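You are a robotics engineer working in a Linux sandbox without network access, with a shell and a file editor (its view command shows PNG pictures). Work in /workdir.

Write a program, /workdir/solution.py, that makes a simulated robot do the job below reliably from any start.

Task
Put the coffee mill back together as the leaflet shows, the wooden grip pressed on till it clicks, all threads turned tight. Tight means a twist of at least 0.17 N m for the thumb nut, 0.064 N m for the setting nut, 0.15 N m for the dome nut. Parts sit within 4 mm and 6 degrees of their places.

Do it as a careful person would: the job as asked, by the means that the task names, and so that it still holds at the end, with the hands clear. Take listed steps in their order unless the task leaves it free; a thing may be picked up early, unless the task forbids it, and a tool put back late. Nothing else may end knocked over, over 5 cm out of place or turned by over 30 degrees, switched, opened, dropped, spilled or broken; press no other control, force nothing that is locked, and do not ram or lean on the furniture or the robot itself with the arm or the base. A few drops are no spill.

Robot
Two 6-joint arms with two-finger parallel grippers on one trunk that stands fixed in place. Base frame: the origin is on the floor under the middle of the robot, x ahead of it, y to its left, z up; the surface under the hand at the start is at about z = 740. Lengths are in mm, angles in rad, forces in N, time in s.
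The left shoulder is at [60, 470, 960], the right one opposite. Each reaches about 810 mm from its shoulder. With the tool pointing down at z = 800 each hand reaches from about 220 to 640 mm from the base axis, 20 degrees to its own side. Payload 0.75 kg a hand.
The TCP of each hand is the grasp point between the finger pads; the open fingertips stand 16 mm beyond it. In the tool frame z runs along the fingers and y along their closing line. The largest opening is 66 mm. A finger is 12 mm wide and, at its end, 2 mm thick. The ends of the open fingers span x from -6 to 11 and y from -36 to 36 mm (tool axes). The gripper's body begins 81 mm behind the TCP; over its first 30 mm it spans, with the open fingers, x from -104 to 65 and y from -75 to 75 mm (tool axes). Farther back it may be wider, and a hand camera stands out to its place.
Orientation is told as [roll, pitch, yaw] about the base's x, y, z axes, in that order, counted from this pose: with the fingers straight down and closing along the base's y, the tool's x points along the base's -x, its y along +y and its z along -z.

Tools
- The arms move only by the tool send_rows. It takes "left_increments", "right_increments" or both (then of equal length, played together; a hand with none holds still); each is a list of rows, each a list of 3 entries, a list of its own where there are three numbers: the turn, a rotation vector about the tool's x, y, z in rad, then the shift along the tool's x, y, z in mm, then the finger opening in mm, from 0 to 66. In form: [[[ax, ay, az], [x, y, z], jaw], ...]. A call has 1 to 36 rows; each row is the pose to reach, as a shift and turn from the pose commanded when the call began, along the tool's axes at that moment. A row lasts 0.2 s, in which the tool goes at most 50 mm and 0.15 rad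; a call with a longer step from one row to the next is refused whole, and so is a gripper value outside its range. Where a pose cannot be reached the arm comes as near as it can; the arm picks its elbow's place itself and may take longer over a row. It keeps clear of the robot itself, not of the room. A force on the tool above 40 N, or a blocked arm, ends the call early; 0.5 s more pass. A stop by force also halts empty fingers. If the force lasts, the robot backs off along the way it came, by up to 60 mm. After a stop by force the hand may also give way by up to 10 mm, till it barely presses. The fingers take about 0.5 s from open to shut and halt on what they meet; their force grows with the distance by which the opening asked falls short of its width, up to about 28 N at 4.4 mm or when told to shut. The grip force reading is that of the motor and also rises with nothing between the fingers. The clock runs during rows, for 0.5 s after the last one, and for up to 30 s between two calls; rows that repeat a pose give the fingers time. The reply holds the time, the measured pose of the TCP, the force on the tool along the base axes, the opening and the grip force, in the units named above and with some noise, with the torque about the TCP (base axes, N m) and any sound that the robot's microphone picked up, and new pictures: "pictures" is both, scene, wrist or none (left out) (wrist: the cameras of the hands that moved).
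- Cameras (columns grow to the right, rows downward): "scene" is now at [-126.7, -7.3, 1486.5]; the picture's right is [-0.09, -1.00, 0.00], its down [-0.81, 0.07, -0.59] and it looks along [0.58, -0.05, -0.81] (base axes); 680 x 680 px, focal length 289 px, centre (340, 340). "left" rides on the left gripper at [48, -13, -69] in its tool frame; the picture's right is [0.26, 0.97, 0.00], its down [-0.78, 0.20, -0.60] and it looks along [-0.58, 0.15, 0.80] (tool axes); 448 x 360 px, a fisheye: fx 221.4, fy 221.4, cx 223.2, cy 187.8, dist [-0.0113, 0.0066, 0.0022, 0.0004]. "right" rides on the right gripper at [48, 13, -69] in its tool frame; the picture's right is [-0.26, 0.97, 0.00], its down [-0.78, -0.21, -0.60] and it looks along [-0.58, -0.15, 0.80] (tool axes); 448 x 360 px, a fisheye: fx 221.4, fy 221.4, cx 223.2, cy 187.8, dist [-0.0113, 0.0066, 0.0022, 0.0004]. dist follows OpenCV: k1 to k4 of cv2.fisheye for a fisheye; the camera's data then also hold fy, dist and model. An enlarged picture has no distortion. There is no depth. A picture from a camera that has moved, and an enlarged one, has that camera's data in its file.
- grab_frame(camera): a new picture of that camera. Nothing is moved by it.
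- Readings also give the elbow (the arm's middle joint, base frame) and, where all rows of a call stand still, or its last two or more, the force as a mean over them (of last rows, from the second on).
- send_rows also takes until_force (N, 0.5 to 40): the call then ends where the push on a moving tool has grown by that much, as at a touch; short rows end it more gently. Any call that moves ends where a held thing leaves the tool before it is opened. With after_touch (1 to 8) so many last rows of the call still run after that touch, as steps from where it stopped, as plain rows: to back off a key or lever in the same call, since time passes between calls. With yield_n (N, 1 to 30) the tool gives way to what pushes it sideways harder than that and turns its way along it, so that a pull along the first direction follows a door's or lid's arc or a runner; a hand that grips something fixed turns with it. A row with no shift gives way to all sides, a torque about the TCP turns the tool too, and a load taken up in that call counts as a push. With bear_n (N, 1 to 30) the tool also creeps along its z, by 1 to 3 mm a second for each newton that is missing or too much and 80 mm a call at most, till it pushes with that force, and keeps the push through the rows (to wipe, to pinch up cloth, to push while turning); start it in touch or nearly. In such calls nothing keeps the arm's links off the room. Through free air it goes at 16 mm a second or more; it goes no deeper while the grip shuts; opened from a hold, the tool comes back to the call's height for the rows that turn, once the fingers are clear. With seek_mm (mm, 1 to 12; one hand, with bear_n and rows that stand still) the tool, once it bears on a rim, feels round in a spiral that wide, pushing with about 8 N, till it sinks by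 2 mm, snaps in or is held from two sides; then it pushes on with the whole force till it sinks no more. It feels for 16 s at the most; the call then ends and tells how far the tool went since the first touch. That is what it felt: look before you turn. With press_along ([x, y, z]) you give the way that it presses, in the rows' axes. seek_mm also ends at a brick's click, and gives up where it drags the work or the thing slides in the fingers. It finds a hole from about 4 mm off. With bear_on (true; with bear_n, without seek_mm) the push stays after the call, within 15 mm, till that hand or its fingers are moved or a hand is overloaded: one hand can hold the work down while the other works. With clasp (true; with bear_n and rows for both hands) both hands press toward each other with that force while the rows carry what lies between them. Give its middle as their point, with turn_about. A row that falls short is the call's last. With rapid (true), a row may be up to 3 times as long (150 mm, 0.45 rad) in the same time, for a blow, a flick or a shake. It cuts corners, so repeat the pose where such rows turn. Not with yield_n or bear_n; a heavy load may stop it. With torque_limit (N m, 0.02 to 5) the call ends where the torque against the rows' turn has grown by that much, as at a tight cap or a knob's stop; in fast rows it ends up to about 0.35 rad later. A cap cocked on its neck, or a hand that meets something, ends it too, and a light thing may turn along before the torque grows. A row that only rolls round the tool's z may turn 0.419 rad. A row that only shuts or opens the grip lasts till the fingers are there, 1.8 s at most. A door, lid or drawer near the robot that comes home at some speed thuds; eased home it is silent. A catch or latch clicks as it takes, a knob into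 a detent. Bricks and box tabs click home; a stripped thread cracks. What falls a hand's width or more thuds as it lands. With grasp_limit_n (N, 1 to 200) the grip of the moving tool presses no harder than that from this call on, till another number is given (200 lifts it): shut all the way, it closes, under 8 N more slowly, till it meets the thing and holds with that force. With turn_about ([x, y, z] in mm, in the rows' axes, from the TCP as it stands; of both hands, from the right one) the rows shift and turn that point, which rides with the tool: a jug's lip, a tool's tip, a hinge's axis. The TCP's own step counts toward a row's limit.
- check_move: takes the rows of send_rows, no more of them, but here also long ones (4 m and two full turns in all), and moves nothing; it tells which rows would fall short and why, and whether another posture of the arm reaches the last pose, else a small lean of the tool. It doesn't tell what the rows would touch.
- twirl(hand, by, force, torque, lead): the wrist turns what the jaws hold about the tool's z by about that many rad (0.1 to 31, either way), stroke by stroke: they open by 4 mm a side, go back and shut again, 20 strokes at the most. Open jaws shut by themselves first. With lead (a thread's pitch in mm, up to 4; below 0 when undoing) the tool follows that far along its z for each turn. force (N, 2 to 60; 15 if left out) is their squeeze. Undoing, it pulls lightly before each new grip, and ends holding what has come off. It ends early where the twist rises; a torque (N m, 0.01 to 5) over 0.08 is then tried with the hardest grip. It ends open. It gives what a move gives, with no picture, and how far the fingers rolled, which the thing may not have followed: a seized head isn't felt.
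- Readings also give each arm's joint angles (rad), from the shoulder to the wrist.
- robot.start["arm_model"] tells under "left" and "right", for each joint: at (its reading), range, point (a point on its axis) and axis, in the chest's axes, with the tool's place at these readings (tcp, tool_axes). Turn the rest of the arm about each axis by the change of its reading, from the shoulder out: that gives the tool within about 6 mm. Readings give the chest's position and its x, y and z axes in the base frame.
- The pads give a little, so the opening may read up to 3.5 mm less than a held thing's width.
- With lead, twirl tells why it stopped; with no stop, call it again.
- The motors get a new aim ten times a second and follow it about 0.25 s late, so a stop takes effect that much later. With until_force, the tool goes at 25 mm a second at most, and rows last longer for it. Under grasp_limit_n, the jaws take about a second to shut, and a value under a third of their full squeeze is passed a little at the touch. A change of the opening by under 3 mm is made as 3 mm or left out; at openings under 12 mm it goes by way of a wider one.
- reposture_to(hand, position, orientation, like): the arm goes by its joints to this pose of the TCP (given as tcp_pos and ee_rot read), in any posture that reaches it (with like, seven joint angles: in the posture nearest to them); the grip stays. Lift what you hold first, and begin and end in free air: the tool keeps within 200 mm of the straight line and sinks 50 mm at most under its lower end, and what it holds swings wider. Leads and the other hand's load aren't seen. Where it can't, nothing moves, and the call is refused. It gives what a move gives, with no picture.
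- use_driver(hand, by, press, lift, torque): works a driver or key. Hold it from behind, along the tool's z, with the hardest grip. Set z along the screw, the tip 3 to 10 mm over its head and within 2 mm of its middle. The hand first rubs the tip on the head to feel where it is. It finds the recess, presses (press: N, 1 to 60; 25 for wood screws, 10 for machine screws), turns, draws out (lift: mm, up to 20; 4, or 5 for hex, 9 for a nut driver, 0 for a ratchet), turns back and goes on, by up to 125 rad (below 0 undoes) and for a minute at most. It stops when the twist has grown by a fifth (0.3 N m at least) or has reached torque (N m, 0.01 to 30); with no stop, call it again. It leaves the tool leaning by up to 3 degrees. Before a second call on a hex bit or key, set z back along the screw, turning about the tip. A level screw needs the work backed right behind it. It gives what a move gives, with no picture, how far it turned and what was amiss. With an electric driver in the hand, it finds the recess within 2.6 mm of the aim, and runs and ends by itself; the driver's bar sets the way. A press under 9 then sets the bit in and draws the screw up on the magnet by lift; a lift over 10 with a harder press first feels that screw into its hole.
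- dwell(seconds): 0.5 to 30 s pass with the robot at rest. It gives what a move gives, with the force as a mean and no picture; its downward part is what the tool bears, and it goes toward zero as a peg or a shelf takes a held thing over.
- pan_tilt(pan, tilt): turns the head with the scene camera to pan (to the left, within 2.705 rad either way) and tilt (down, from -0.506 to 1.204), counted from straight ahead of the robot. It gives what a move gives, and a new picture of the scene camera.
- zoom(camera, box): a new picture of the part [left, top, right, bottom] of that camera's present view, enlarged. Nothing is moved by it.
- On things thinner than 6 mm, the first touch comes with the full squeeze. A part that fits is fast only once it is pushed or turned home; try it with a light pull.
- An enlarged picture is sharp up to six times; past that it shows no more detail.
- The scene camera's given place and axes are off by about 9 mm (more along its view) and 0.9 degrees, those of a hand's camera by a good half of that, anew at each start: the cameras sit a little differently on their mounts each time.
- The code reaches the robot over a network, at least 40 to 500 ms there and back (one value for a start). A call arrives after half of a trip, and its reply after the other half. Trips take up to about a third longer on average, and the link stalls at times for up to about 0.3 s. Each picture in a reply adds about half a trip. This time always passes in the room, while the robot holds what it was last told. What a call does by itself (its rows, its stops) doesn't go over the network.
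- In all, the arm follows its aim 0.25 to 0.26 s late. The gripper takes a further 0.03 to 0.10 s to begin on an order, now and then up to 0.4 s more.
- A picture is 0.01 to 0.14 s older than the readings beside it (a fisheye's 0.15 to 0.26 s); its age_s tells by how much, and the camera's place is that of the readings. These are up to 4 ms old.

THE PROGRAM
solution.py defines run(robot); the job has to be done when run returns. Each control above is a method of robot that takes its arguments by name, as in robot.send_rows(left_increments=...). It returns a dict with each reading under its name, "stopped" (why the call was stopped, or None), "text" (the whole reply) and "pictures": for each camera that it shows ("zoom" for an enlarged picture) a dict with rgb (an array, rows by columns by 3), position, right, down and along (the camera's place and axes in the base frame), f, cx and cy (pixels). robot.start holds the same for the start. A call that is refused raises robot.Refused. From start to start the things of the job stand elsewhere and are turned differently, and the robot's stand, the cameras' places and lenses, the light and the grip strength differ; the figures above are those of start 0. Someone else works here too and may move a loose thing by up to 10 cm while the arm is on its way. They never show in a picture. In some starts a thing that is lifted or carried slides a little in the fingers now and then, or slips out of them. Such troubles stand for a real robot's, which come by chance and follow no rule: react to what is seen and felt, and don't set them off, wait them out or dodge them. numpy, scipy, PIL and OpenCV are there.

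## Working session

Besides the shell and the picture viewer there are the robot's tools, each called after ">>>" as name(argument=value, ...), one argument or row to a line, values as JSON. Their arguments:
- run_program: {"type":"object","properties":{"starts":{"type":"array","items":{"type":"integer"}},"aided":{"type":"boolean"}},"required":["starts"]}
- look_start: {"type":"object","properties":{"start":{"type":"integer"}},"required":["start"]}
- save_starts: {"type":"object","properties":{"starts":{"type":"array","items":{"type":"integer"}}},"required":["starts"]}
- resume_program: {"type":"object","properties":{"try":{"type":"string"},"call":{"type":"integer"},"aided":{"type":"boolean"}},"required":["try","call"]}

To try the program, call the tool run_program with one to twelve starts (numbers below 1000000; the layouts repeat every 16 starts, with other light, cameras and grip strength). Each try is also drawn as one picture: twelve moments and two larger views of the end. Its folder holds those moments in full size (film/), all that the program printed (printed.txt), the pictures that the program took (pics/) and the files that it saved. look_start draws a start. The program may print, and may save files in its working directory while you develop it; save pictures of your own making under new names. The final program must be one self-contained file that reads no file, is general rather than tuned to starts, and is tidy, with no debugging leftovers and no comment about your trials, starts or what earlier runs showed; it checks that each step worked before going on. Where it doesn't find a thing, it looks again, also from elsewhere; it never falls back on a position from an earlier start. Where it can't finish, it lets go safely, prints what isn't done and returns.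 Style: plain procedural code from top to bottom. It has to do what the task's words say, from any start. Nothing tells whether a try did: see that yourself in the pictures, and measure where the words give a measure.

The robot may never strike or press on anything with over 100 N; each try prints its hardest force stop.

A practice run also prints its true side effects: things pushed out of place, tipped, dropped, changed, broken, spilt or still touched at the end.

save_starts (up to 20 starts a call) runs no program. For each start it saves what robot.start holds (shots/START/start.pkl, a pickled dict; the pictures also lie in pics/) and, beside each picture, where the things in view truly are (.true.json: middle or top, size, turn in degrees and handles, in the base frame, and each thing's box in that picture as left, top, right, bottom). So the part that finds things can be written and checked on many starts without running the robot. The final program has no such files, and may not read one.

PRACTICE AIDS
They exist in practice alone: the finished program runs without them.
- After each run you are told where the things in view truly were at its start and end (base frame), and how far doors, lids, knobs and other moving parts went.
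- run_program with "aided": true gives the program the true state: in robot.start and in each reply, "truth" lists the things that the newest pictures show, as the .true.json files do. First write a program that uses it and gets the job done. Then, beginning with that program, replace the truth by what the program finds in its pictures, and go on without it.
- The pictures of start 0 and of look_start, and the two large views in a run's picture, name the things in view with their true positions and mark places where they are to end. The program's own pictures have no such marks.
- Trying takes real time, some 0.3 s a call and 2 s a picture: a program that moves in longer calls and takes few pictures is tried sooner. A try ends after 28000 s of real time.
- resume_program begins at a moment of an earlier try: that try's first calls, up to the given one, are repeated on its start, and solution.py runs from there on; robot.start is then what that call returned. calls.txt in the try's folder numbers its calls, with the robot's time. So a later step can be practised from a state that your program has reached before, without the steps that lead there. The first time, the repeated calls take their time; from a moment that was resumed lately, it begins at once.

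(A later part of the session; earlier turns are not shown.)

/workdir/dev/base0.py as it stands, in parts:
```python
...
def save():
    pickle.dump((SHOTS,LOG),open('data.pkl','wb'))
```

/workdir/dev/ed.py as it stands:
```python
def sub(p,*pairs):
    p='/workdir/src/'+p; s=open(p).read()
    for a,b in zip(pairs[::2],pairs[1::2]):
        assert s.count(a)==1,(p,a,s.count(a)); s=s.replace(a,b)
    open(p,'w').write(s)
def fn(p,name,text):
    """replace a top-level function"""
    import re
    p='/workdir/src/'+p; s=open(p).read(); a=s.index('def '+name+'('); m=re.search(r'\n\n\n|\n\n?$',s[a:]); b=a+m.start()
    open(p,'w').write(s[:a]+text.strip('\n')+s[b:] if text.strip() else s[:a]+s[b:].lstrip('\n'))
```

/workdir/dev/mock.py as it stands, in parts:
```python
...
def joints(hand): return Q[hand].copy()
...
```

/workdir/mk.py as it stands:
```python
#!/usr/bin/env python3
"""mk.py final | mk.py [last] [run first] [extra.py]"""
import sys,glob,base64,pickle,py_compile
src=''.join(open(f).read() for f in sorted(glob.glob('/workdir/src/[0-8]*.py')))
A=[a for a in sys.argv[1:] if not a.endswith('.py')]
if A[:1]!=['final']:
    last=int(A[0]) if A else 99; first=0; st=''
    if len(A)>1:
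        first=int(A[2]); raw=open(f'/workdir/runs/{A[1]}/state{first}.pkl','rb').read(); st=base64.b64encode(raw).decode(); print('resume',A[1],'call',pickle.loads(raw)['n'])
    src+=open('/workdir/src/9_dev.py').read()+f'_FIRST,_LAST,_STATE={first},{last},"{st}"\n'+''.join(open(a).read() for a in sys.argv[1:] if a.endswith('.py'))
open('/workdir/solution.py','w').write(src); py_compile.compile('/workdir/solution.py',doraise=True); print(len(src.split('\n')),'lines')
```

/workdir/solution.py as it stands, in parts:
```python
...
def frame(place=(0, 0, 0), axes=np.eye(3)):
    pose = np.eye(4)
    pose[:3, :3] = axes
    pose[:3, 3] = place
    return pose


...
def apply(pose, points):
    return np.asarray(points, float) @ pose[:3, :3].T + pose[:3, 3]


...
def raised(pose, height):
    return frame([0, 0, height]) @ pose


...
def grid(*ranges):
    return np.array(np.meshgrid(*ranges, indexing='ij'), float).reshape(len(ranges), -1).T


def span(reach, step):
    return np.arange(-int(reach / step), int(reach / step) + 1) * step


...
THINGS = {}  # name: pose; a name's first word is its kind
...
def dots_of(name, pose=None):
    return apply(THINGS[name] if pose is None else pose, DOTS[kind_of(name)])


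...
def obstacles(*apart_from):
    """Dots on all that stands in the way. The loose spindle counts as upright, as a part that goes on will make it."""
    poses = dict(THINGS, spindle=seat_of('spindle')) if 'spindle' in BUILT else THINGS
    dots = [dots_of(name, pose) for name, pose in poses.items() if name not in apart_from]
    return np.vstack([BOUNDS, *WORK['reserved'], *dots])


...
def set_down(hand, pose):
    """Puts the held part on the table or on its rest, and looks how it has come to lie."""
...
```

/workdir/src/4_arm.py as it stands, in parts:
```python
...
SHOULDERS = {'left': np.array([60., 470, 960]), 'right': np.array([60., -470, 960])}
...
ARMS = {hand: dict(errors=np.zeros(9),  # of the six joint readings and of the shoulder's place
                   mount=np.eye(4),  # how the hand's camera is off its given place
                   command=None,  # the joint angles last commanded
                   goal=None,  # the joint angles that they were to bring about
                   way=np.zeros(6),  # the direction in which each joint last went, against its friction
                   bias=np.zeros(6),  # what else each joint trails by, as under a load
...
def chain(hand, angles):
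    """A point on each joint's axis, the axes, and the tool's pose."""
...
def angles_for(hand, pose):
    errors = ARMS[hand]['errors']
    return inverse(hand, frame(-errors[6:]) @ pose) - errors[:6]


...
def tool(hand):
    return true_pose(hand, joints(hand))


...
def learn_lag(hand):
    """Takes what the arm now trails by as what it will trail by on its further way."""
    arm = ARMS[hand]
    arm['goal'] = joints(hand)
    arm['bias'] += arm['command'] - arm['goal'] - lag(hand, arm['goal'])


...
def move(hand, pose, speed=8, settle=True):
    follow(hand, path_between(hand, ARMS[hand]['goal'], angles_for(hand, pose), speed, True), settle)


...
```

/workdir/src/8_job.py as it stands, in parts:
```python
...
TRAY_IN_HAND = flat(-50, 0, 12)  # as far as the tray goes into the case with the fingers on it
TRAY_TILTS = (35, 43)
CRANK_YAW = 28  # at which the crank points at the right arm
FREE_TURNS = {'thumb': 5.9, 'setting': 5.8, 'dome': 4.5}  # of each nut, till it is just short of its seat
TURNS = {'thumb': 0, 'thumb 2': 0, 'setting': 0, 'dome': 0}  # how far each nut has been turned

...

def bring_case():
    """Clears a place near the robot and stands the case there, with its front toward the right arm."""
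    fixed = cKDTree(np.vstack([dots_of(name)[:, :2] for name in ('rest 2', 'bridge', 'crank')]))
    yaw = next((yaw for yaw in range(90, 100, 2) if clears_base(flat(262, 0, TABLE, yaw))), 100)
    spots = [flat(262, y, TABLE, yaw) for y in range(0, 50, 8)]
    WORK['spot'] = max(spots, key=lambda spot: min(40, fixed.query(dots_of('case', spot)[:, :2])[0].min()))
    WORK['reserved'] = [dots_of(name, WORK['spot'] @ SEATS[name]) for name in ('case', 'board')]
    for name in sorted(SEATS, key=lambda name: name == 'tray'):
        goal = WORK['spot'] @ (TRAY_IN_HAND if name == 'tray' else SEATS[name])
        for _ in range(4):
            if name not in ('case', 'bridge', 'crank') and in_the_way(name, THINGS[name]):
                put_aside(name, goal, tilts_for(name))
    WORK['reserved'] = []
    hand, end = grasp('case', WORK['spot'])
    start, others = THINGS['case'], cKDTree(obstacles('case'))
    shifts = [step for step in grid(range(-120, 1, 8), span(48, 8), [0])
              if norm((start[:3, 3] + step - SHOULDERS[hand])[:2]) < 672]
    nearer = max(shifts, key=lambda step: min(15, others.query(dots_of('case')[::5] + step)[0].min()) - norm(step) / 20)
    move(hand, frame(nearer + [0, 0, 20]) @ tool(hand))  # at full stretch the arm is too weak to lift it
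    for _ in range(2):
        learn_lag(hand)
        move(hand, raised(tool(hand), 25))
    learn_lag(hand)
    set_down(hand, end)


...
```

```bash
cd /workdir && python3 - <<'E'
exec(open('dev/ed.py').read())
fn('4_arm.py','lag','''
def weight_on(hand, angles):
    """The torques that the links' weight puts on the joints."""
    points, axes, pose = chain(hand, angles)
    weight = np.zeros(6)
    for mass, middle, borne_by in ((.8, points[1:3].mean(0), 2), (.9, points[2:4].mean(0), 3),
                                   (.9, apply(pose, [-12, 0, -115]), 6)):
        weight[:borne_by] += (axes * np.cross(middle - points, [0, 0, -.00981 * mass])).sum(1)[:borne_by]
    return weight


def lag(hand, angles):
    """How far the soft joints trail their command: by friction, by the links' weight and by the load."""
    weight = weight_on(hand, angles)
    friction = ARMS[hand]['way'] * [4, 3 + 1.25 * abs(weight[1]), 8, 2.6, 2.1, 5]
    return (friction - weight * [0, 2.45, 2.75, 10, 6, 0]) / 1000 + ARMS[hand]['bias']
''')
sub('8_job.py', '''    start, others = THINGS['case'], cKDTree(obstacles('case'))
    shifts = [step for step in grid(range(-120, 1, 8), span(48, 8), [0])
              if norm((start[:3, 3] + step - SHOULDERS[hand])[:2]) < 672]
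    nearer = max(shifts, key=lambda step: min(15, others.query(dots_of('case')[::5] + step)[0].min()) - norm(step) / 20)
    move(hand, frame(nearer + [0, 0, 20]) @ tool(hand))  # at full stretch the arm is too weak to lift it
    for _ in range(2):
        learn_lag(hand)
        move(hand, raised(tool(hand), 25))
    learn_lag(hand)
    set_down(hand, end)
''', '''    lift_case(hand)
    set_down(hand, end)
''', '''def bring_case():''', '''def lift_case(hand):
    """At full stretch the shoulder is too weak to lift the case, so the hand first draws it in where there is room."""
    others = cKDTree(obstacles('case'))

    def merit(step):
        load = (weight_on(hand, angles_for(hand, frame(step) @ tool(hand)))[1]
                + CASE_WEIGHT * norm((THINGS['case'][:3, 3] + step - SHOULDERS[hand])[:2]) / 1000)
        room = others.query(dots_of('case')[::5] + step)[0].min()
        return min(15, room) - norm(step) / 20 - 60 * max(0, load - SHOULDER_TORQUE)

    move(hand, frame(max(grid(range(-120, 1, 8), span(48, 8), [0]), key=merit) + [0, 0, 20]) @ tool(hand))
    for _ in range(2):
        learn_lag(hand)
        move(hand, raised(tool(hand), 25))
    learn_lag(hand)


def bring_case():''', '''TRAY_TILTS = (35, 43)
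''', '''TRAY_TILTS = (35, 43)
CASE_WEIGHT = 6.4  # N
SHOULDER_TORQUE = 13.8  # N m with which it still lifts with ease
''')
E
./mk.py final && cp solution.py /tmp/new.py && cp backup/solution_final_063.py solution.py && python3 - <<'E'
exec(open('/tmp/new.py').read())
print(weight_on('right',np.array([.52,1.12,.61,.02,1.01,.07])), weight_on('left',np.array([-.52,1.12,.61,.02,1.01,.07])))
E
cat dev/mock.py | head -70; grep -n reposture runs/063_start110/calls.txt | tr '\n' ' '; ls runs/063_start110/pics | grep png | sort -n | tail -60 | tr '\n' ' '
```

```text
2134 lines
[ 0.00000000e+00  1.02538231e+01  4.31239090e+00 -4.07941961e-03
  3.89493711e-01  4.98269755e-03] [ 0.00000000e+00  1.02538231e+01  4.31239090e+00 -4.07941961e-03
  3.89493711e-01  4.98269755e-03]
"""Logic test with a perfect robot."""
import sys; exec(open('/workdir/dev/lib.py').read())
LAY=pickle.load(open('/workdir/dev/layouts.pkl','rb'))
CLK=[0,0]
for h,a in pickle.load(open('/workdir/runs/044_start0/state1.pkl','rb'))['ARMS'].items(): ARMS[h]['lens']=a['lens']
def desc(T): return f"az{np.degrees(np.arctan2(T[1,1],T[0,1]))-90:.0f}/t{-np.degrees(np.arcsin(T[2,0])):.0f}"
Q={}
def joints(hand): return Q[hand].copy()
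def reading(hand,what): return {'width':ARMS[hand]['jaw'] or WID[0],'force':[0,0,0],'moment':[0,0,1]}[what]
WID=[0]
def lag(h,q): return np.zeros(6)
def anchor(h): ARMS[h].update(goal=joints(h),command=joints(h))
def send(hand,commands,**k):
    P=[forward(hand,q) for q in [ARMS[hand]['command'],*commands]]
    for a,b,q in zip(P,P[1:],commands):
        d=change_to(b,a)
        if norm(d[:3])>50 or norm(d[3:])>.15 and norm(d[:3])>.01: print('  ROW TOO LONG',d)
    Cq=np.array(commands)
    if Cq[:,1].max()>1.41 or Cq[:,2].min()<.25 or Cq[:,4].min()<.15 or np.abs(Cq[:,5]).max()>2.85 or np.abs(Cq[:,3]).max()>2.6: print('  LIMIT',hand,Cq.min(0),Cq.max(0))
    ARMS[hand]['command']=Q[hand]=commands[-1]; CLK[0]+=len(commands)*.2+.8; CLK[1]+=1
    dots=obstacles(ARMS[hand]['held'],CUR[0])[::2]
    g=min(min(gaps(p,reading(hand,'width'),dots)) for p in P[::2]) if CHECK else 9
    if 'torque_limit' in k: Q[hand][5]=0; return True
    if g<1: print('  NEAR',hand,CUR[0],round(g,1),P[-1][:3,3])
CHECK='c' in sys.argv; CUR=[None]
def hand_view(*a): CLK[0]+=4
def locate(*a): CLK[0]+=4; return True
def locate_load(*a): CLK[0]+=4; return 0
def locate_crank(*a): return THINGS['crank']
def survey(*a): park(*ARMS)
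def press(*a): pass
def bring_crank_round(): THINGS['crank']=seat_of('crank',CRANK_YAW)
def run_down(*a): pass
def tighten(*a): return 0
STEPS[:]=[(t,globals()[f.__name__],*a) for t,f,*a in STEPS]
def locate_mill(v,*a):
    for n in BUILT: THINGS[n]=raised(seat_of(n,yaw_of(THINGS[n]) if n=='crank' else None),2.1*(kind_of(n) in FLATS and len(a)>1 and a[1][0,2]>3))
    return {n:dict(score=1,seen=100,pose=THINGS[n]) for n in BUILT}
def call(*a,**k): return {'left_moment':[0,0,1]}
ROBOT['now']={'text':'snap'}
_v=vantage
def vantage(hand,pose,marks):
    r=_v(hand,pose,marks); return r
_take=take
def take(hand,name,grip,width):
    CUR[0]=name; WID[0]=width-1; print(f' {name}:{hand[0]}:{desc(THINGS[name]@grip)}',end=''); _take(hand,name,grip,width)
_lg=let_go
def let_go(hand,*a):
    n=ARMS[hand]['held']; _lg(hand,*a); print('>'+desc(tool(hand)),end='')
    if THINGS[n][2,3]<765: print(f'@{THINGS[n][0,3]:.0f},{THINGS[n][1,3]:.0f},{yaw_of(THINGS[n]):.0f}',end='')
for s in [int(a) for a in sys.argv[1:] if a.isdigit()] or range(16):
    t=time.time(); CLK[:]=0,0; THINGS.clear(); THINGS.update(from_truth(LAY[s])); BUILT[:]=['case']
    for i,n in enumerate(n for n in SEATS if n not in THINGS): THINGS[n]=flat(330+50*i,-430,TABLE); print('(no',n,')',end='')
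    THINGS['rest'] = THINGS['board'] @ flat(z=-10); THINGS['rest 2'] = THINGS['bridge'] @ flat(-27, 0, -10)
    for h in ARMS: Q[h]=inverse(h,aim([340,390*np.sign(SHOULDERS[h][1]),1020],0)); anchor(h); ARMS[h].update(held=None,jaw=66)
    print('==',s,end='')
    try:
        for _,f,*a in STEPS[1:]: f(*a)
    except Mishap as e: print('\n   MISHAP',e)
    print(f'\n   sim {CLK[0]:.0f}s calls {CLK[1]} cpu {time.time()-t:.0f}')
1:1 0.9 s reposture_to 2:2 1.9 s reposture_to 1427:1427 2116.0 s reposture_to 1430:1430 2121.2 s reposture_to 1433:1433 2126.1 s reposture_to 2024:2024 3000.6 s reposture_to 2025:2025 3001.6 s reposture_to 2072:2072 3125.8 s reposture_to 2073:2073 3126.8 s reposture_to 2114:2114 3227.7 s reposture_to 2115:2115 3228.8 s reposture_to 1775_zoom.png 1784_zoom.png 1796_zoom.png 1799_zoom.png 1821_zoom.png 1831_zoom.png 1834_zoom.png 1841_zoom.png 1862_zoom.png 1884_zoom.png 1933_zoom.png 1976_zoom.png 2008_zoom.png 2010_zoom.png 2028_zoom.png 2029_zoom.png 2088_zoom.png 2090_zoom.png 2092_zoom.png 2094_zoom.png 2102_zoom.png 2104_zoom.png 2106_zoom.png 2109_zoom.png 2110_zoom.png 2111_zoom.png 2113_zoom.png 2115_zoom.png 2117_zoom.png 2119_zoom.png 2121_zoom.png 2124_zoom.png 2151_zoom.png 2152_zoom.png 2153_zoom.png 2154_zoom.png 2156_zoom.png 2158_zoom.png 2161_zoom.png 2163_zoom.png 2165_zoom.png 2169_zoom.png 2194_zoom.png 2195_zoom.png 2196_zoom.png 2197_zoom.png 2199_zoom.png 2201_zoom.png 2203_zoom.png 2205_zoom.png 2207_zoom.png 2210_zoom.png 2223_zoom.png 2239_zoom.png 2241_zoom.png 2244_zoom.png 2259_zoom.png 2260_zoom.png 2283_zoom.png 2285_zoom.png 
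```

```bash
cd /workdir && cat > dev/tile.py <<'E'
"""tile.py RUN n n n ...  -> /tmp/a.png of the run's own pictures"""
import sys,glob
from PIL import Image, ImageDraw
run,*n=sys.argv[1:]; W=300; C=6
im=Image.new('RGB',(W*C,W*((len(n)+C-1)//C)))
for i,k in enumerate(n):
    a=Image.open(glob.glob(f'/workdir/runs/{run}/pics/{k}_*.png')[0]).convert('RGB'); a.thumbnail((W,W)); ImageDraw.Draw(a).text((4,4),k,fill='yellow'); im.paste(a,(i%C*W,i//C*W))
im.save('/tmp/a.png')
E
python3 dev/tile.py 063_start110 2010 2028 2029 2088 2090 2092 2094 2102 2106 2110 2113 2117 2121 2124 2152 2156 2163 2169 2199 2205 2210 2223 2241 2260; sed -n 1900,2212p runs/063_start110/calls.txt | awk '$4!="send_rows"{printf "%s:%s ", $1,substr($4,1,4)}'
```

```text
1900:dwel 1901:zoom 1909:dwel 1910:dwel 1911:dwel 1913:dwel 1914:dwel 1915:dwel 1917:dwel 1918:dwel 1919:dwel 1921:dwel 1922:dwel 1923:dwel 1932:zoom 1934:zoom 1952:zoom 1953:zoom 2012:zoom 2014:zoom 2016:zoom 2018:zoom 2024:repo 2025:repo 2026:zoom 2028:zoom 2030:zoom 2032:zoom 2033:zoom 2034:zoom 2036:zoom 2038:zoom 2040:zoom 2042:zoom 2044:zoom 2047:zoom 2072:repo 2073:repo 2074:zoom 2075:zoom 2076:zoom 2077:zoom 2079:zoom 2081:zoom 2084:zoom 2086:zoom 2088:zoom 2091:zoom 2114:repo 2115:repo 2116:zoom 2117:zoom 2118:zoom 2119:zoom 2121:zoom 2123:zoom 2125:zoom 2127:zoom 2129:zoom 2132:zoom 2145:zoom 2161:zoom 2163:zoom 2165:zoom 2180:zoom 2181:zoom 2204:zoom 2206:zoom 
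```

View /tmp/a.png

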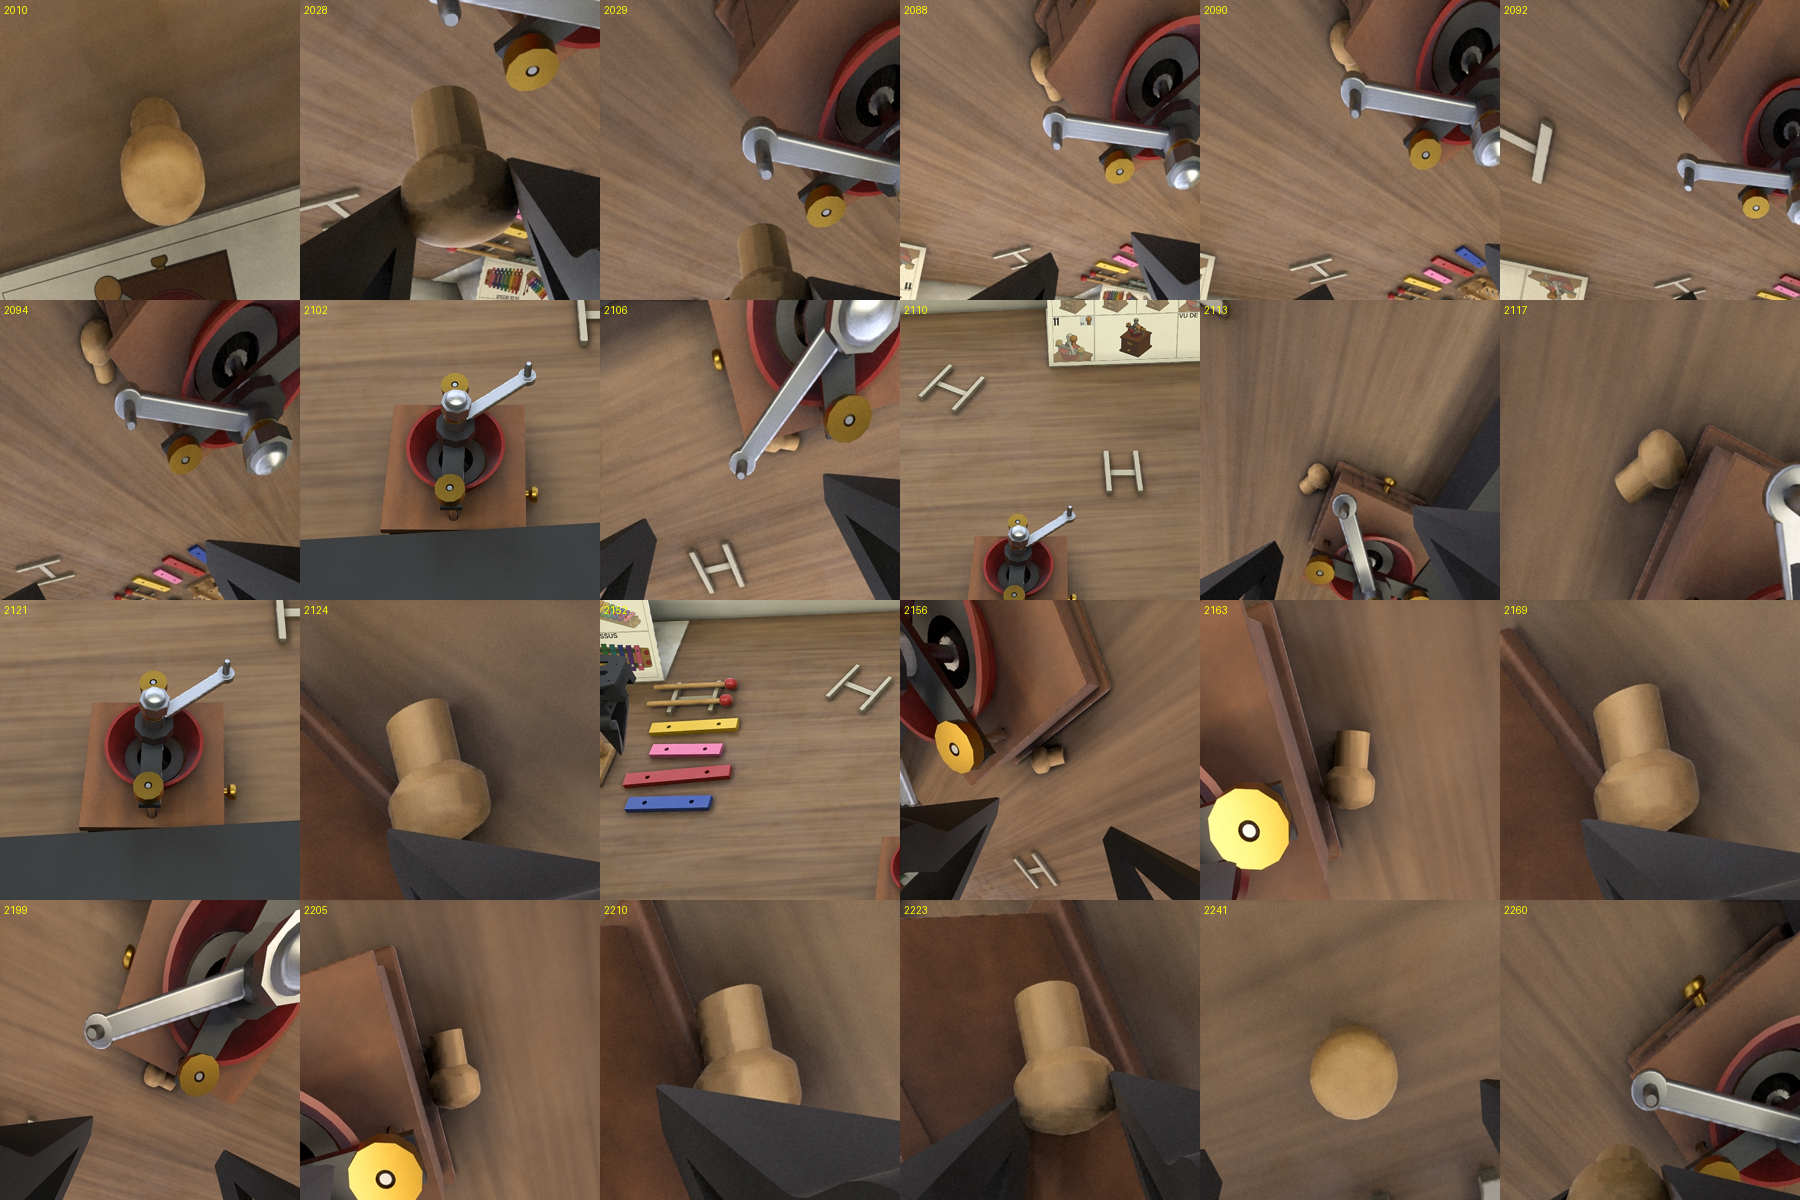

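```bash
cd /workdir && grep -n -A14 "^ENTRIES" src/*.py; for s in 100 101 102 103 104 105 106 107 108 109 110 111; do echo -n "$s: "; awk '$4=="zoom"{printf "%s ", $1}' runs/063_start$s/calls.txt | tr ' ' '\n' | tail -9 | awk 'NR>1{printf "%d ", $1-p} {p=$1}'; echo; done; sed -n 1953,2012p runs/063_start110/calls.txt | awk 'NR>1{printf "%.1f ", $2-p} {p=$2}'; echo; cat src/6_look.py
```

```text
src/3_find.py:24:ENTRIES = {'board': ('case', 88, 58.5, 2.5), 'ring': ('board', 50, 19.5, 7), 'spindle': ('ring', 58, 28, 2.5),
src/3_find.py-25-           'hopper': ('ring', 105, 5, 2.5), 'bridge': ('spindle', 86, 58, 3), 'thumb': ('case', 42, 12.5, 7),
src/3_find.py-26-           'spacer': ('spindle', 80, 52, 4), 'setting': ('spindle', 68, 39.5, 8), 'crank': ('spindle', 58, 29.5, 2.5),
src/3_find.py-27-           'collar': ('spindle', 44, 15.5, 3), 'dome': ('spindle', 36, 9, 8), 'grip': ('crank', 46, 15.7, 6)}
src/3_find.py-28-
src/3_find.py-29-
src/3_find.py-30-def kind_of(name):
src/3_find.py-31-    return name.split()[0]
src/3_find.py-32-
src/3_find.py-33-
src/3_find.py-34-def surface_dots(shape, spacing=4):
src/3_find.py-35-    dots = [shape['corners']]
src/3_find.py-36-    for a, b, c in shape['corners'][shape['faces']]:
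src/3_find.py-37-        count = int(1.5 * norm([a - b, b - c, c - a], axis=1).max() / spacing) + 1
src/3_find.py-38-        i, j = np.tril_indices(count + 1)
100: 21 56 50 2 13 1 23 2 
101: 20 55 46 2 14 1 23 2 
102: 21 47 47 2 13 1 25 3 
103: 23 46 47 2 17 1 23 2 
104: 21 56 35 2 14 1 24 2 
105: 19 36 60 2 12 1 20 2 
106: 19 47 43 2 14 1 22 2 
107: 23 50 43 2 16 1 22 2 
108: 21 57 27 2 14 1 23 2 
109: 20 51 39 2 12 1 23 2 
110: 13 16 2 2 15 1 23 2 
111: 20 45 39 2 18 1 23 2 
1.9 1.4 1.6 1.0 1.0 1.0 1.0 1.0 1.0 1.0 1.0 1.0 0.9 1.0 1.0 1.0 1.0 1.0 1.0 1.0 1.0 1.0 1.0 1.0 1.0 1.4 1.8 1.2 1.0 1.0 1.0 1.0 1.0 1.0 1.0 1.4 2.0 1.2 1.0 1.0 1.0 1.0 1.0 1.0 0.9 1.4 1.8 1.2 1.0 1.0 1.0 1.0 1.0 1.0 1.0 1.4 1.2 2.8 0.3 
# ---------------------------------------------------------------- looking

SCENE = {}  # the scene camera: its given pose, its rig and its whole view


def scene_view(left, top, right, bottom):
    picture = call('zoom', camera='scene', box=np.array([left, top, right, bottom]).tolist())['pictures']['zoom']
    return view_of(picture, SCENE['rig'], inv(SCENE['given']) @ camera_of(picture))


def table_views(down=0):
    """Three enlarged pictures that cover the work area, with the hands out of the way."""
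    park(*ARMS)
    f, (cx, cy) = SCENE['view']['f'], SCENE['view']['centre']
    return [scene_view(cx + f * (side - .26), cy + f * (down - .26), cx + f * (side + .26), cy + f * (down + .26))
            for side in (-.36, 0, .36)]


def hand_view(hand, place=None, radius=0):
    """A picture of the hand's camera: whole, or enlarged round a ball at a place."""
    arm = ARMS[hand]
    if place is None:
        picture = call('grab_frame', camera=hand)['pictures'][hand]
    else:
        lens = arm['lens']
        middle = apply(inv(tool(hand) @ arm['mount'] @ lens['mount']), place)
        half = np.clip(lens['f'] * np.arctan(radius / norm(middle)), 55, 130)
        at = np.clip(pixel(lens, middle), half + 1, lens['size'] - half - 1)
        picture = call('zoom', camera=hand, box=np.r_[at - half, at + half].tolist())['pictures']['zoom']
    screens = [(FINGERS[side], flat(y=side * reading(hand, 'width') / 2)) for side in FINGERS]
    if arm['held']:
        screens.append((SHAPES[kind_of(arm['held'])], inv(arm['grip'])))
    return view_of(picture, piece(tool(hand)), arm['mount'] @ inv(read_pose(hand)) @ camera_of(picture), screens)


def find_all():
    """Finds every part from the scene camera and gives the pictures."""
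    picture = call('pan_tilt', pan=-.06, tilt=.87)['pictures']['scene']
    SCENE.update(given=camera_of(picture), rig=piece(camera_of(picture)))
    SCENE['view'] = view_of(picture, SCENE['rig'], np.eye(4))
    views = table_views()
    for good, reach in ((.5, 48), (.5, 180), (.4, 180)):
        for name in [*TINTS, 'thumb 2']:
            for height in (10, 0) if name in ON_RESTS else (0,):
                if name not in THINGS:
                    score, pose = search(views, name, stances(name, 0, height, reach))
                    if score > good:
                        THINGS[name] = pose
        if len(THINGS) > 3:
            adjust(views, (4, 3, 2))
        if len(THINGS) == len(SEATS):
            THINGS['rest'] = THINGS['board'] @ flat(z=-10)
            THINGS['rest 2'] = THINGS['bridge'] @ flat(-27, 0, -10)
            return [dict(view, maps=None, blur=None) for view in views]
        views = table_views(.08 if good == .5 and reach == 48 else -.04)
    raise Mishap('not found: ' + ', '.join(name for name in SEATS if name not in THINGS))


def adjust(views, reaches):
    """Fits all parts and all cameras' rigs together."""
    pieces = {name: part(name, loose_spread(name, pose, 30, 1 if name in ON_RESTS else .1))
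              for name, pose in THINGS.items() if name in SEATS}
    rig = SCENE['rig']
    rig.update(piece(SCENE['given'], spread=(7, 7, 7, .6, .6, .6)), pose=rig['pose'])
    fit(views, list(pieces.values()), reaches)
    rig.update(piece(rig['pose']))
    for rest, name in (('rest', 'board'), ('rest 2', 'bridge')):
        if rest in THINGS:
            THINGS[rest] = pieces[name]['pose'] @ inv(THINGS[name]) @ THINGS[rest]
    THINGS.update({name: thing['pose'] for name, thing in pieces.items()})


def find_mount(hand):
    """Finds how the hand's camera sits, from where it sees the fingertips."""
    arm = ARMS[hand]
    arm['lens'] = hand_view(hand)
    rig = piece(arm['lens']['mount'], spread=(5, 5, 5, .5, .5, .5))
    views, pieces = [], []
    for opening in (14, 40, 66):
        half = set_jaw(hand, opening) / 2
        call('dwell', seconds=.5)
        view = hand_view(hand, apply(tool(hand), [0, 0, -6]), 42)
        pieces.append(piece(np.eye(4), [(FINGERTIPS[side], flat(y=side * half)) for side in FINGERTIPS],
                            (.02, .02, .02, 0, 0, 0)))
        views.append(dict(view, rig=rig, mount=inv(rig['pose']) @ view['mount'], screens=(), shows=pieces[-1:]))
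    shifts = grid(span(16, 1), span(16, 1), span(22, 1.4))
    scores = sum(agreement(view, *outline(view, [tips], 8)[0], shifts @ eye(view)[:3, :3])
                 for view, tips in zip(views, pieces))
    rig['pose'] = frame(-shifts[scores.argmax()]) @ rig['pose']
    fit(views, pieces, (6, 4, 3, 2))
    if rig['score'] < .4:
        raise Mishap(f'the {hand} camera does not show the fingers where they should be')
    arm['mount'] = rig['pose'] @ inv(rig['guess'])


def solve_errors(hand, views):
    """Sets the arm's errors so that its joint readings give the poses that its camera saw."""
    usual = np.r_[np.radians([1, 1, 1.3, 2.5, 1.7, 2.5]), 8, 8, 2]

    def misses(scaled):
        changes = [change_to(view['rig']['pose'], true_pose(hand, view['joints'], scaled * usual)) for view in views]
        return np.r_[scaled, np.multiply(changes, [1.4, 1.4, 1.4, 300, 300, 300]).ravel()]

    ARMS[hand]['errors'] = least_squares(misses, ARMS[hand]['errors'] / usual, loss='soft_l1', f_scale=2).x * usual


def place_view(hand, view):
    """Finds where the hand was from the parts that its picture shows, and tells whether that worked."""
    view['rig'] = piece(true_pose(hand, view['joints']), spread=(15, 15, 15, 4, 4, 4))
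    pieces = [part(name, (.7, .7, 0, 0, 0, .3)) for name in SEATS]
    swivel(view, pieces)
    fit([view], pieces, (8, 6, 4, 3, 2))
    return view['rig']['score'] > .62 and view['rig']['seen'] > 120


def calibrate(scene_views):
    """Looks at the parts from several poses of each hand, to find how far its joint readings are off."""
    shots = {}
    for hand in ARMS:
        side, views, good = np.sign(SHOULDERS[hand][1]), [], []
        for x, y, z, yaw, tilt in ((470, 140, 1000, 20, 0), (600, 190, 960, -20, 24), (570, 40, 960, 50, 30),
                                   (440, 270, 930, -10, 0), (400, 60, 930, -50, 0), (300, 10, 950, 10, -8)):
            travel(hand, aim([x, side * y, z], -side * yaw, tilt))
            if not views:
                find_mount(hand)
            views.append(dict(hand_view(hand), joints=joints(hand)))
            if place_view(hand, views[-1]):
                good.append(views[-1])
                solve_errors(hand, good)
        good += [view for view in views if view['rig']['score'] <= .62 and place_view(hand, view)]
        if len(good) < 3:
            raise Mishap(f'the {hand} camera does not show the parts where they should be')
        shots[hand] = good
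        park(hand)
    for view in shots['left'] + shots['right']:
        view['rig']['spread'] *= 5
    adjust(scene_views + shots['left'] + shots['right'], (3, 2, 2))
    for hand in ARMS:
        solve_errors(hand, shots[hand])
    drift = np.mean([arm['errors'][6:] for arm in ARMS.values()], 0) * [1, 1, 0]
    for arm in ARMS.values():
        arm['errors'][6:] -= drift
    THINGS.update({name: frame(-drift) @ pose for name, pose in THINGS.items()})
    SCENE['rig'].update(piece(frame(-drift) @ SCENE['rig']['pose']))


def close_view(hand, dots, margin=14):
    middle = (dots.min(0) + dots.max(0)) / 2
    return hand_view(hand, middle, norm(dots - middle, axis=1).max() + margin)


def locate(hand, name):
    """Finds a loose part in a close picture from the hand, and tells whether it is about where it was."""
    kind, pose = kind_of(name), THINGS[name]
    yaws = directions(name) if kind in FLATS else span(3 * (kind in SYMMETRY), 1.5)
    thing = match(close_view(hand, dots_of(name)), name, pose, grid(span(12, .6), span(12, .6), (-2, 0, 2)),
                  grid([0], [0], span(16, 2) if tilt_of(pose) > 1 else yaws))
    there = thing['score'] > (.45 if norm(thing['pose'][:3, 3] - pose[:3, 3]) < 4 else .55)
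    if there:
        THINGS[name] = thing['pose']
    return there


def examine(name):
    """Looks closely at how a part lies, and at the things right beside it. Tells whether the part is there."""
    own = cKDTree(dots_of(name))
    beside = [key for key in THINGS if key not in BUILT and own.query(dots_of(key))[0].min() < 22]
    views = {key: [] for key in (name, *beside)}
    for hand in hover_over([*middle_of(name)[:2], own.maxes[2]], max(50, size_of(name) - 15)):
        for key in views:
            if key == name or not locate(hand, key):
                views[key].append(close_view(hand, dots_of(key), 26))
    return name in [key for key in views if len(views[key]) == 2 and recognise(views[key], key)]


def outlooks(near):
    """Pictures of the table, set by set: from the scene camera, and from a hand over the places hidden from that."""
    yield table_views()
    for number, (x, y) in enumerate([near[:2], (410, 0), (260, -190), (260, 190), (450, -440), (450, 400)]):
        if number == 2:
            yield table_views(.1)
        yield [hand_view(hand, [x, y, TABLE], 150) for hand in hover_over([x, y, TABLE], 170)]


def find_again(name):
    """Looks for a part that has left its place: first near that, then all over the table."""
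    last, decoys = THINGS[name], []
    for views in outlooks(middle_of(name)):
        for area in ((middle_of(name, last), (150, 150)), (), ()):
            score, pose = search_any_way_up(views, name, *area, decoys=decoys)
            if score > .45:
                THINGS[name] = pose
                if examine(name):
                    return
                THINGS[name] = last
                decoys.append(middle_of(name, pose))
            elif not area:
                break
    raise Mishap(f'the {name} is nowhere to be seen')


def locate_load(hand):
    """Finds how the held part sits in the fingers, and gives the degrees by which it has tipped in them."""
    arm, pinch, tries = ARMS[hand], frame([3, 0, 9]), []
    kind, view = kind_of(arm['held']), close_view(hand, dots_of(arm['held'], tool(hand) @ inv(arm['grip'])))
    view.update(rig=piece(np.eye(4)), screens=view['screens'][:2])
    for wide in (False, True):
        load = piece(pinch, [(SHAPES[kind], inv(arm['grip'] @ pinch))], (2, .8, 1, *np.add((1, 3, 2), 5 * wide)))
        slide(view, load, [], grid(span(7 + 4 * wide, .5), span(1.5, .5), span(6 + 4 * wide, 1)),
              grid(span(12 * wide, 6), span(6 + 15 * wide, 3), span(16 * wide * (kind in SYMMETRY), 4)))
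        load['guess'] = frame(load['pose'][:3, 3] * [1, 0, 1])
        fit([view], [load])
        tries.append((load['score'] - .08 * wide, load['pose']))
        if load['score'] > .68:
            break
    score, pose = max(tries, key=lambda entry: entry[0])
    if score < .45:
        raise Mishap(f'the {arm["held"]} does not sit in the fingers as it should')
    before, arm['grip'] = arm['grip'], arm['grip'] @ pinch @ inv(pose)
    return tilt_of(before @ inv(arm['grip']))


def vantage(hand, pose, marks):
    """A pose near the given one from which the camera sees the marks past the fingers and their load."""
    arm = ARMS[hand]
    to_camera, load = inv(arm['mount'] @ arm['lens']['mount']), dots_of(arm['held'], inv(arm['grip']))
    fingers = [dots + [0, side * arm['width'] / 2, 0] for side, dots in FINGER_DOTS.items()]
    screens, around = cKDTree(unit(apply(to_camera, np.vstack([load, *fingers])))), cKDTree(obstacles(arm['held']))

    def cost(step):
        rays = unit(apply(to_camera @ inv(pose), marks - step))
        free = np.minimum(screens.query(rays)[0], .75 - np.arccos(rays[:, 2]))
        return strain(hand, frame(step) @ pose) + norm(step) - 1200 * np.clip(free, .05, .15).sum()

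    def room(step):
        there = frame(step) @ pose
        of_load = around.query(apply(there, load[::3]), distance_upper_bound=13)[0].min()
        return min(*gaps(there, arm['width'], around.data), of_load, 12)

    for step in sorted(grid(span(108, 9), span(108, 9), (0, 18)), key=cost):
        if min(room(step), room(step / 2)) >= room(0 * step):
            return frame(step) @ pose


def seat_of(name, yaw=None):
    """The pose in which a part belongs on the mill, turned as near to a yaw as its shape allows."""
    seat = THINGS['crank'] @ flat(0, -80.2, 5.3) if name == 'grip' else THINGS['case'] @ SEATS[name]
    angle = 0 if yaw is None else yaw - yaw_of(seat)
    return seat @ flat(yaw=180 * round(angle / 180) if name in ('board', 'tray', 'bridge') else angle)


def telling_shapes(name):
    """Once the ring is in, all work is on the mill's top, and of what is under the board only the studs count."""
    if 'ring' in BUILT and name in ('case', 'tray'):
        return [SHAPES['studs']] * (name == 'case')
    return [SHAPES[kind_of(name)]]


def locate_mill(view, loose=(), shifts=grid(span(3, .3), span(3, .3), [0]), yaws=(0,), reach=15):
    """Fits the mill to a picture, as a whole and then part by part, and gives the parts' pieces.

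    The mill may be off by the reach, and the loose parts by any of the shifts and yaws.
    """
    within = {name: inv(THINGS['case']) @ THINGS[name] for name in BUILT}
    fixed = [name for name in BUILT if name not in (*loose, 'crank')]
    mill = piece(flat(*THINGS['case'][:2, 3], TABLE, yaw_of(THINGS['case'])),
                 [(shape, within[name]) for name in fixed for shape in telling_shapes(name)],
                 (reach / 4, reach / 4, 2, .3, .3, reach / 8))
    hiding = [part(name) for name in BUILT if name not in fixed]
    aside, spin = span(reach, .5 + reach / 75), min(reach, 45)
    slide(view, mill, hiding, grid(aside, aside, (-2, 0, 2)), grid([0], [0], span(spin - 12, spin / 10)))
    fit([view], [mill, *hiding], (5, 3))
    if mill['score'] < .4:
        raise Mishap('the mill is not where it was')
    THINGS.update({name: mill['pose'] @ within[name] for name in BUILT})
    pieces = {name: piece(THINGS[name], [(shape, np.eye(4)) for shape in telling_shapes(name)], PLAY[kind_of(name)])
              for name in BUILT}
    for name in loose:
        others = [piece(pieces[key]['pose'], pieces[key]['shapes']) for key in BUILT if key != name]
        slide(view, pieces[name], others, shifts, grid([0], [0], yaws))
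    for name, thing in pieces.items():
        thing['guess'] = seat_of(name, yaw_of(thing['pose']))
    fit([view], list(pieces.values()))
    THINGS.update({name: thing['pose'] for name, thing in pieces.items()})
    return pieces


def survey(reach=45):
    """Finds the mill, and the way that its crank points, from the scene camera."""
    park(*ARMS)
    at = pixel(SCENE['view'], apply(inv(eye(SCENE['view'])), THINGS['case'][:3, 3] + [0, 0, 110]))
    view, loose = scene_view(*at - 43 - reach / 3, *at + 43 + reach / 3), [name for name in BUILT if name == 'crank']
    pieces = locate_mill(view, loose, grid([0], [0], span(4, 2)), all_round(120), reach)
    if any(pieces[name]['score'] < .5 for name in loose):
        raise Mishap('the crank is not on the spindle')


def locate_crank(hand):
    """The crank's pose as a level hand sees it. Such a hand's readings are further off, most of all in height."""
    crank = THINGS['crank']
    view = hand_view(hand, apply(crank, [0, -50, 12]), 60)
    group = piece(crank, [(SHAPES[name], inv(crank) @ THINGS[name]) for name in BUILT[BUILT.index('setting'):]],
                  (5, 5, 5, 2, 2, 3))
    slide(view, group, [], grid(span(12, 1), span(12, 1), span(12, 1)), grid([0], [0], span(4, 2)))
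    fit([view], [group])
    if group['score'] < .35:
        raise Mishap('the crank is not where it was')
    return group['pose']
```

```bash
cd /workdir && sed -n 90,166p src/9_dev.py | cut -c1-260 | grep -n -A6 -E "'glide'|'locate_load'|'slip_down'" | head -40; for d in runs/05[378]_*; do n=$(grep -c -E "load.* grip " $d/log.txt); echo -n "${d#runs/}:$n "; done
```

```text
1:@_wrap('locate_load')
2-def _(old, hand):
3-    arm = ARMS[hand]; name = arm['held']
4-    try: return old(hand)
5-    finally:
6-        t = _D['fit'][1][0]; _p('load', f"{t['score']:.2f}/{t['seen']}", change_to(t['pose'], frame([3, 0, 9])) * [1, 1, 1, 57, 57, 57], _err(name, tool(hand) @ inv(arm['grip']))); _draw('load_' + name)
7-@_wrap('locate_mill')
--
50:@_wrap('glide')
51-def _(old, hand, pose, depth, point, *a, **k):
52-    _D['trace'] = [(tool(hand), reading(hand, 'force')[2])]; r = None
53-    try: r = old(hand, pose, depth, point, *a, **k); return r
54-    finally:
55-        E = np.array([np.r_[apply(T, point) - apply(pose, point), f] for T, f in _D.pop('trace')])[-14:].T
56:        _p('glide', r, depth, *(['\n     x', E[0], '\n     y', E[1], '\n     z', E[2], '\n     F', E[3]] if not r else ['at0', E[:3, np.abs(E[2]).argmin()], 'end', E[:, -1]]))
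57-_oi = Mishap.__init__
58-def _mi(self, *a):
59-    _oi(self, *a); _p('MISHAP', *a); _D['mis'] = _D.get('mis', 0) + 1
60-    if _D['mis'] > 9: raise RuntimeError(a)
61-Mishap.__init__ = _mi
62-def _step(i, title, f):
053_start22:1 053_start30:1 053_start34:1 053_start37:3 053_start39:1 053_start41:1 053_start42:1 053_start43:1 053_start44:1 053_start45:1 053_start47:1 053_start48:1 057_start22:1 057_start43:0 057_start49:1 057_start50:3 057_start51:2 057_start52:1 057_start53:1 057_start56:1 057_start58:1 057_start60:0 057_start62:1 057_start7:12 058_start16:1 058_start17:1 058_start20:1 058_start21:11 058_start23:0 058_start25:1 058_start43:1 058_start49:1 058_start50:1 058_start52:0 058_start60:1 058_start7:1 
```

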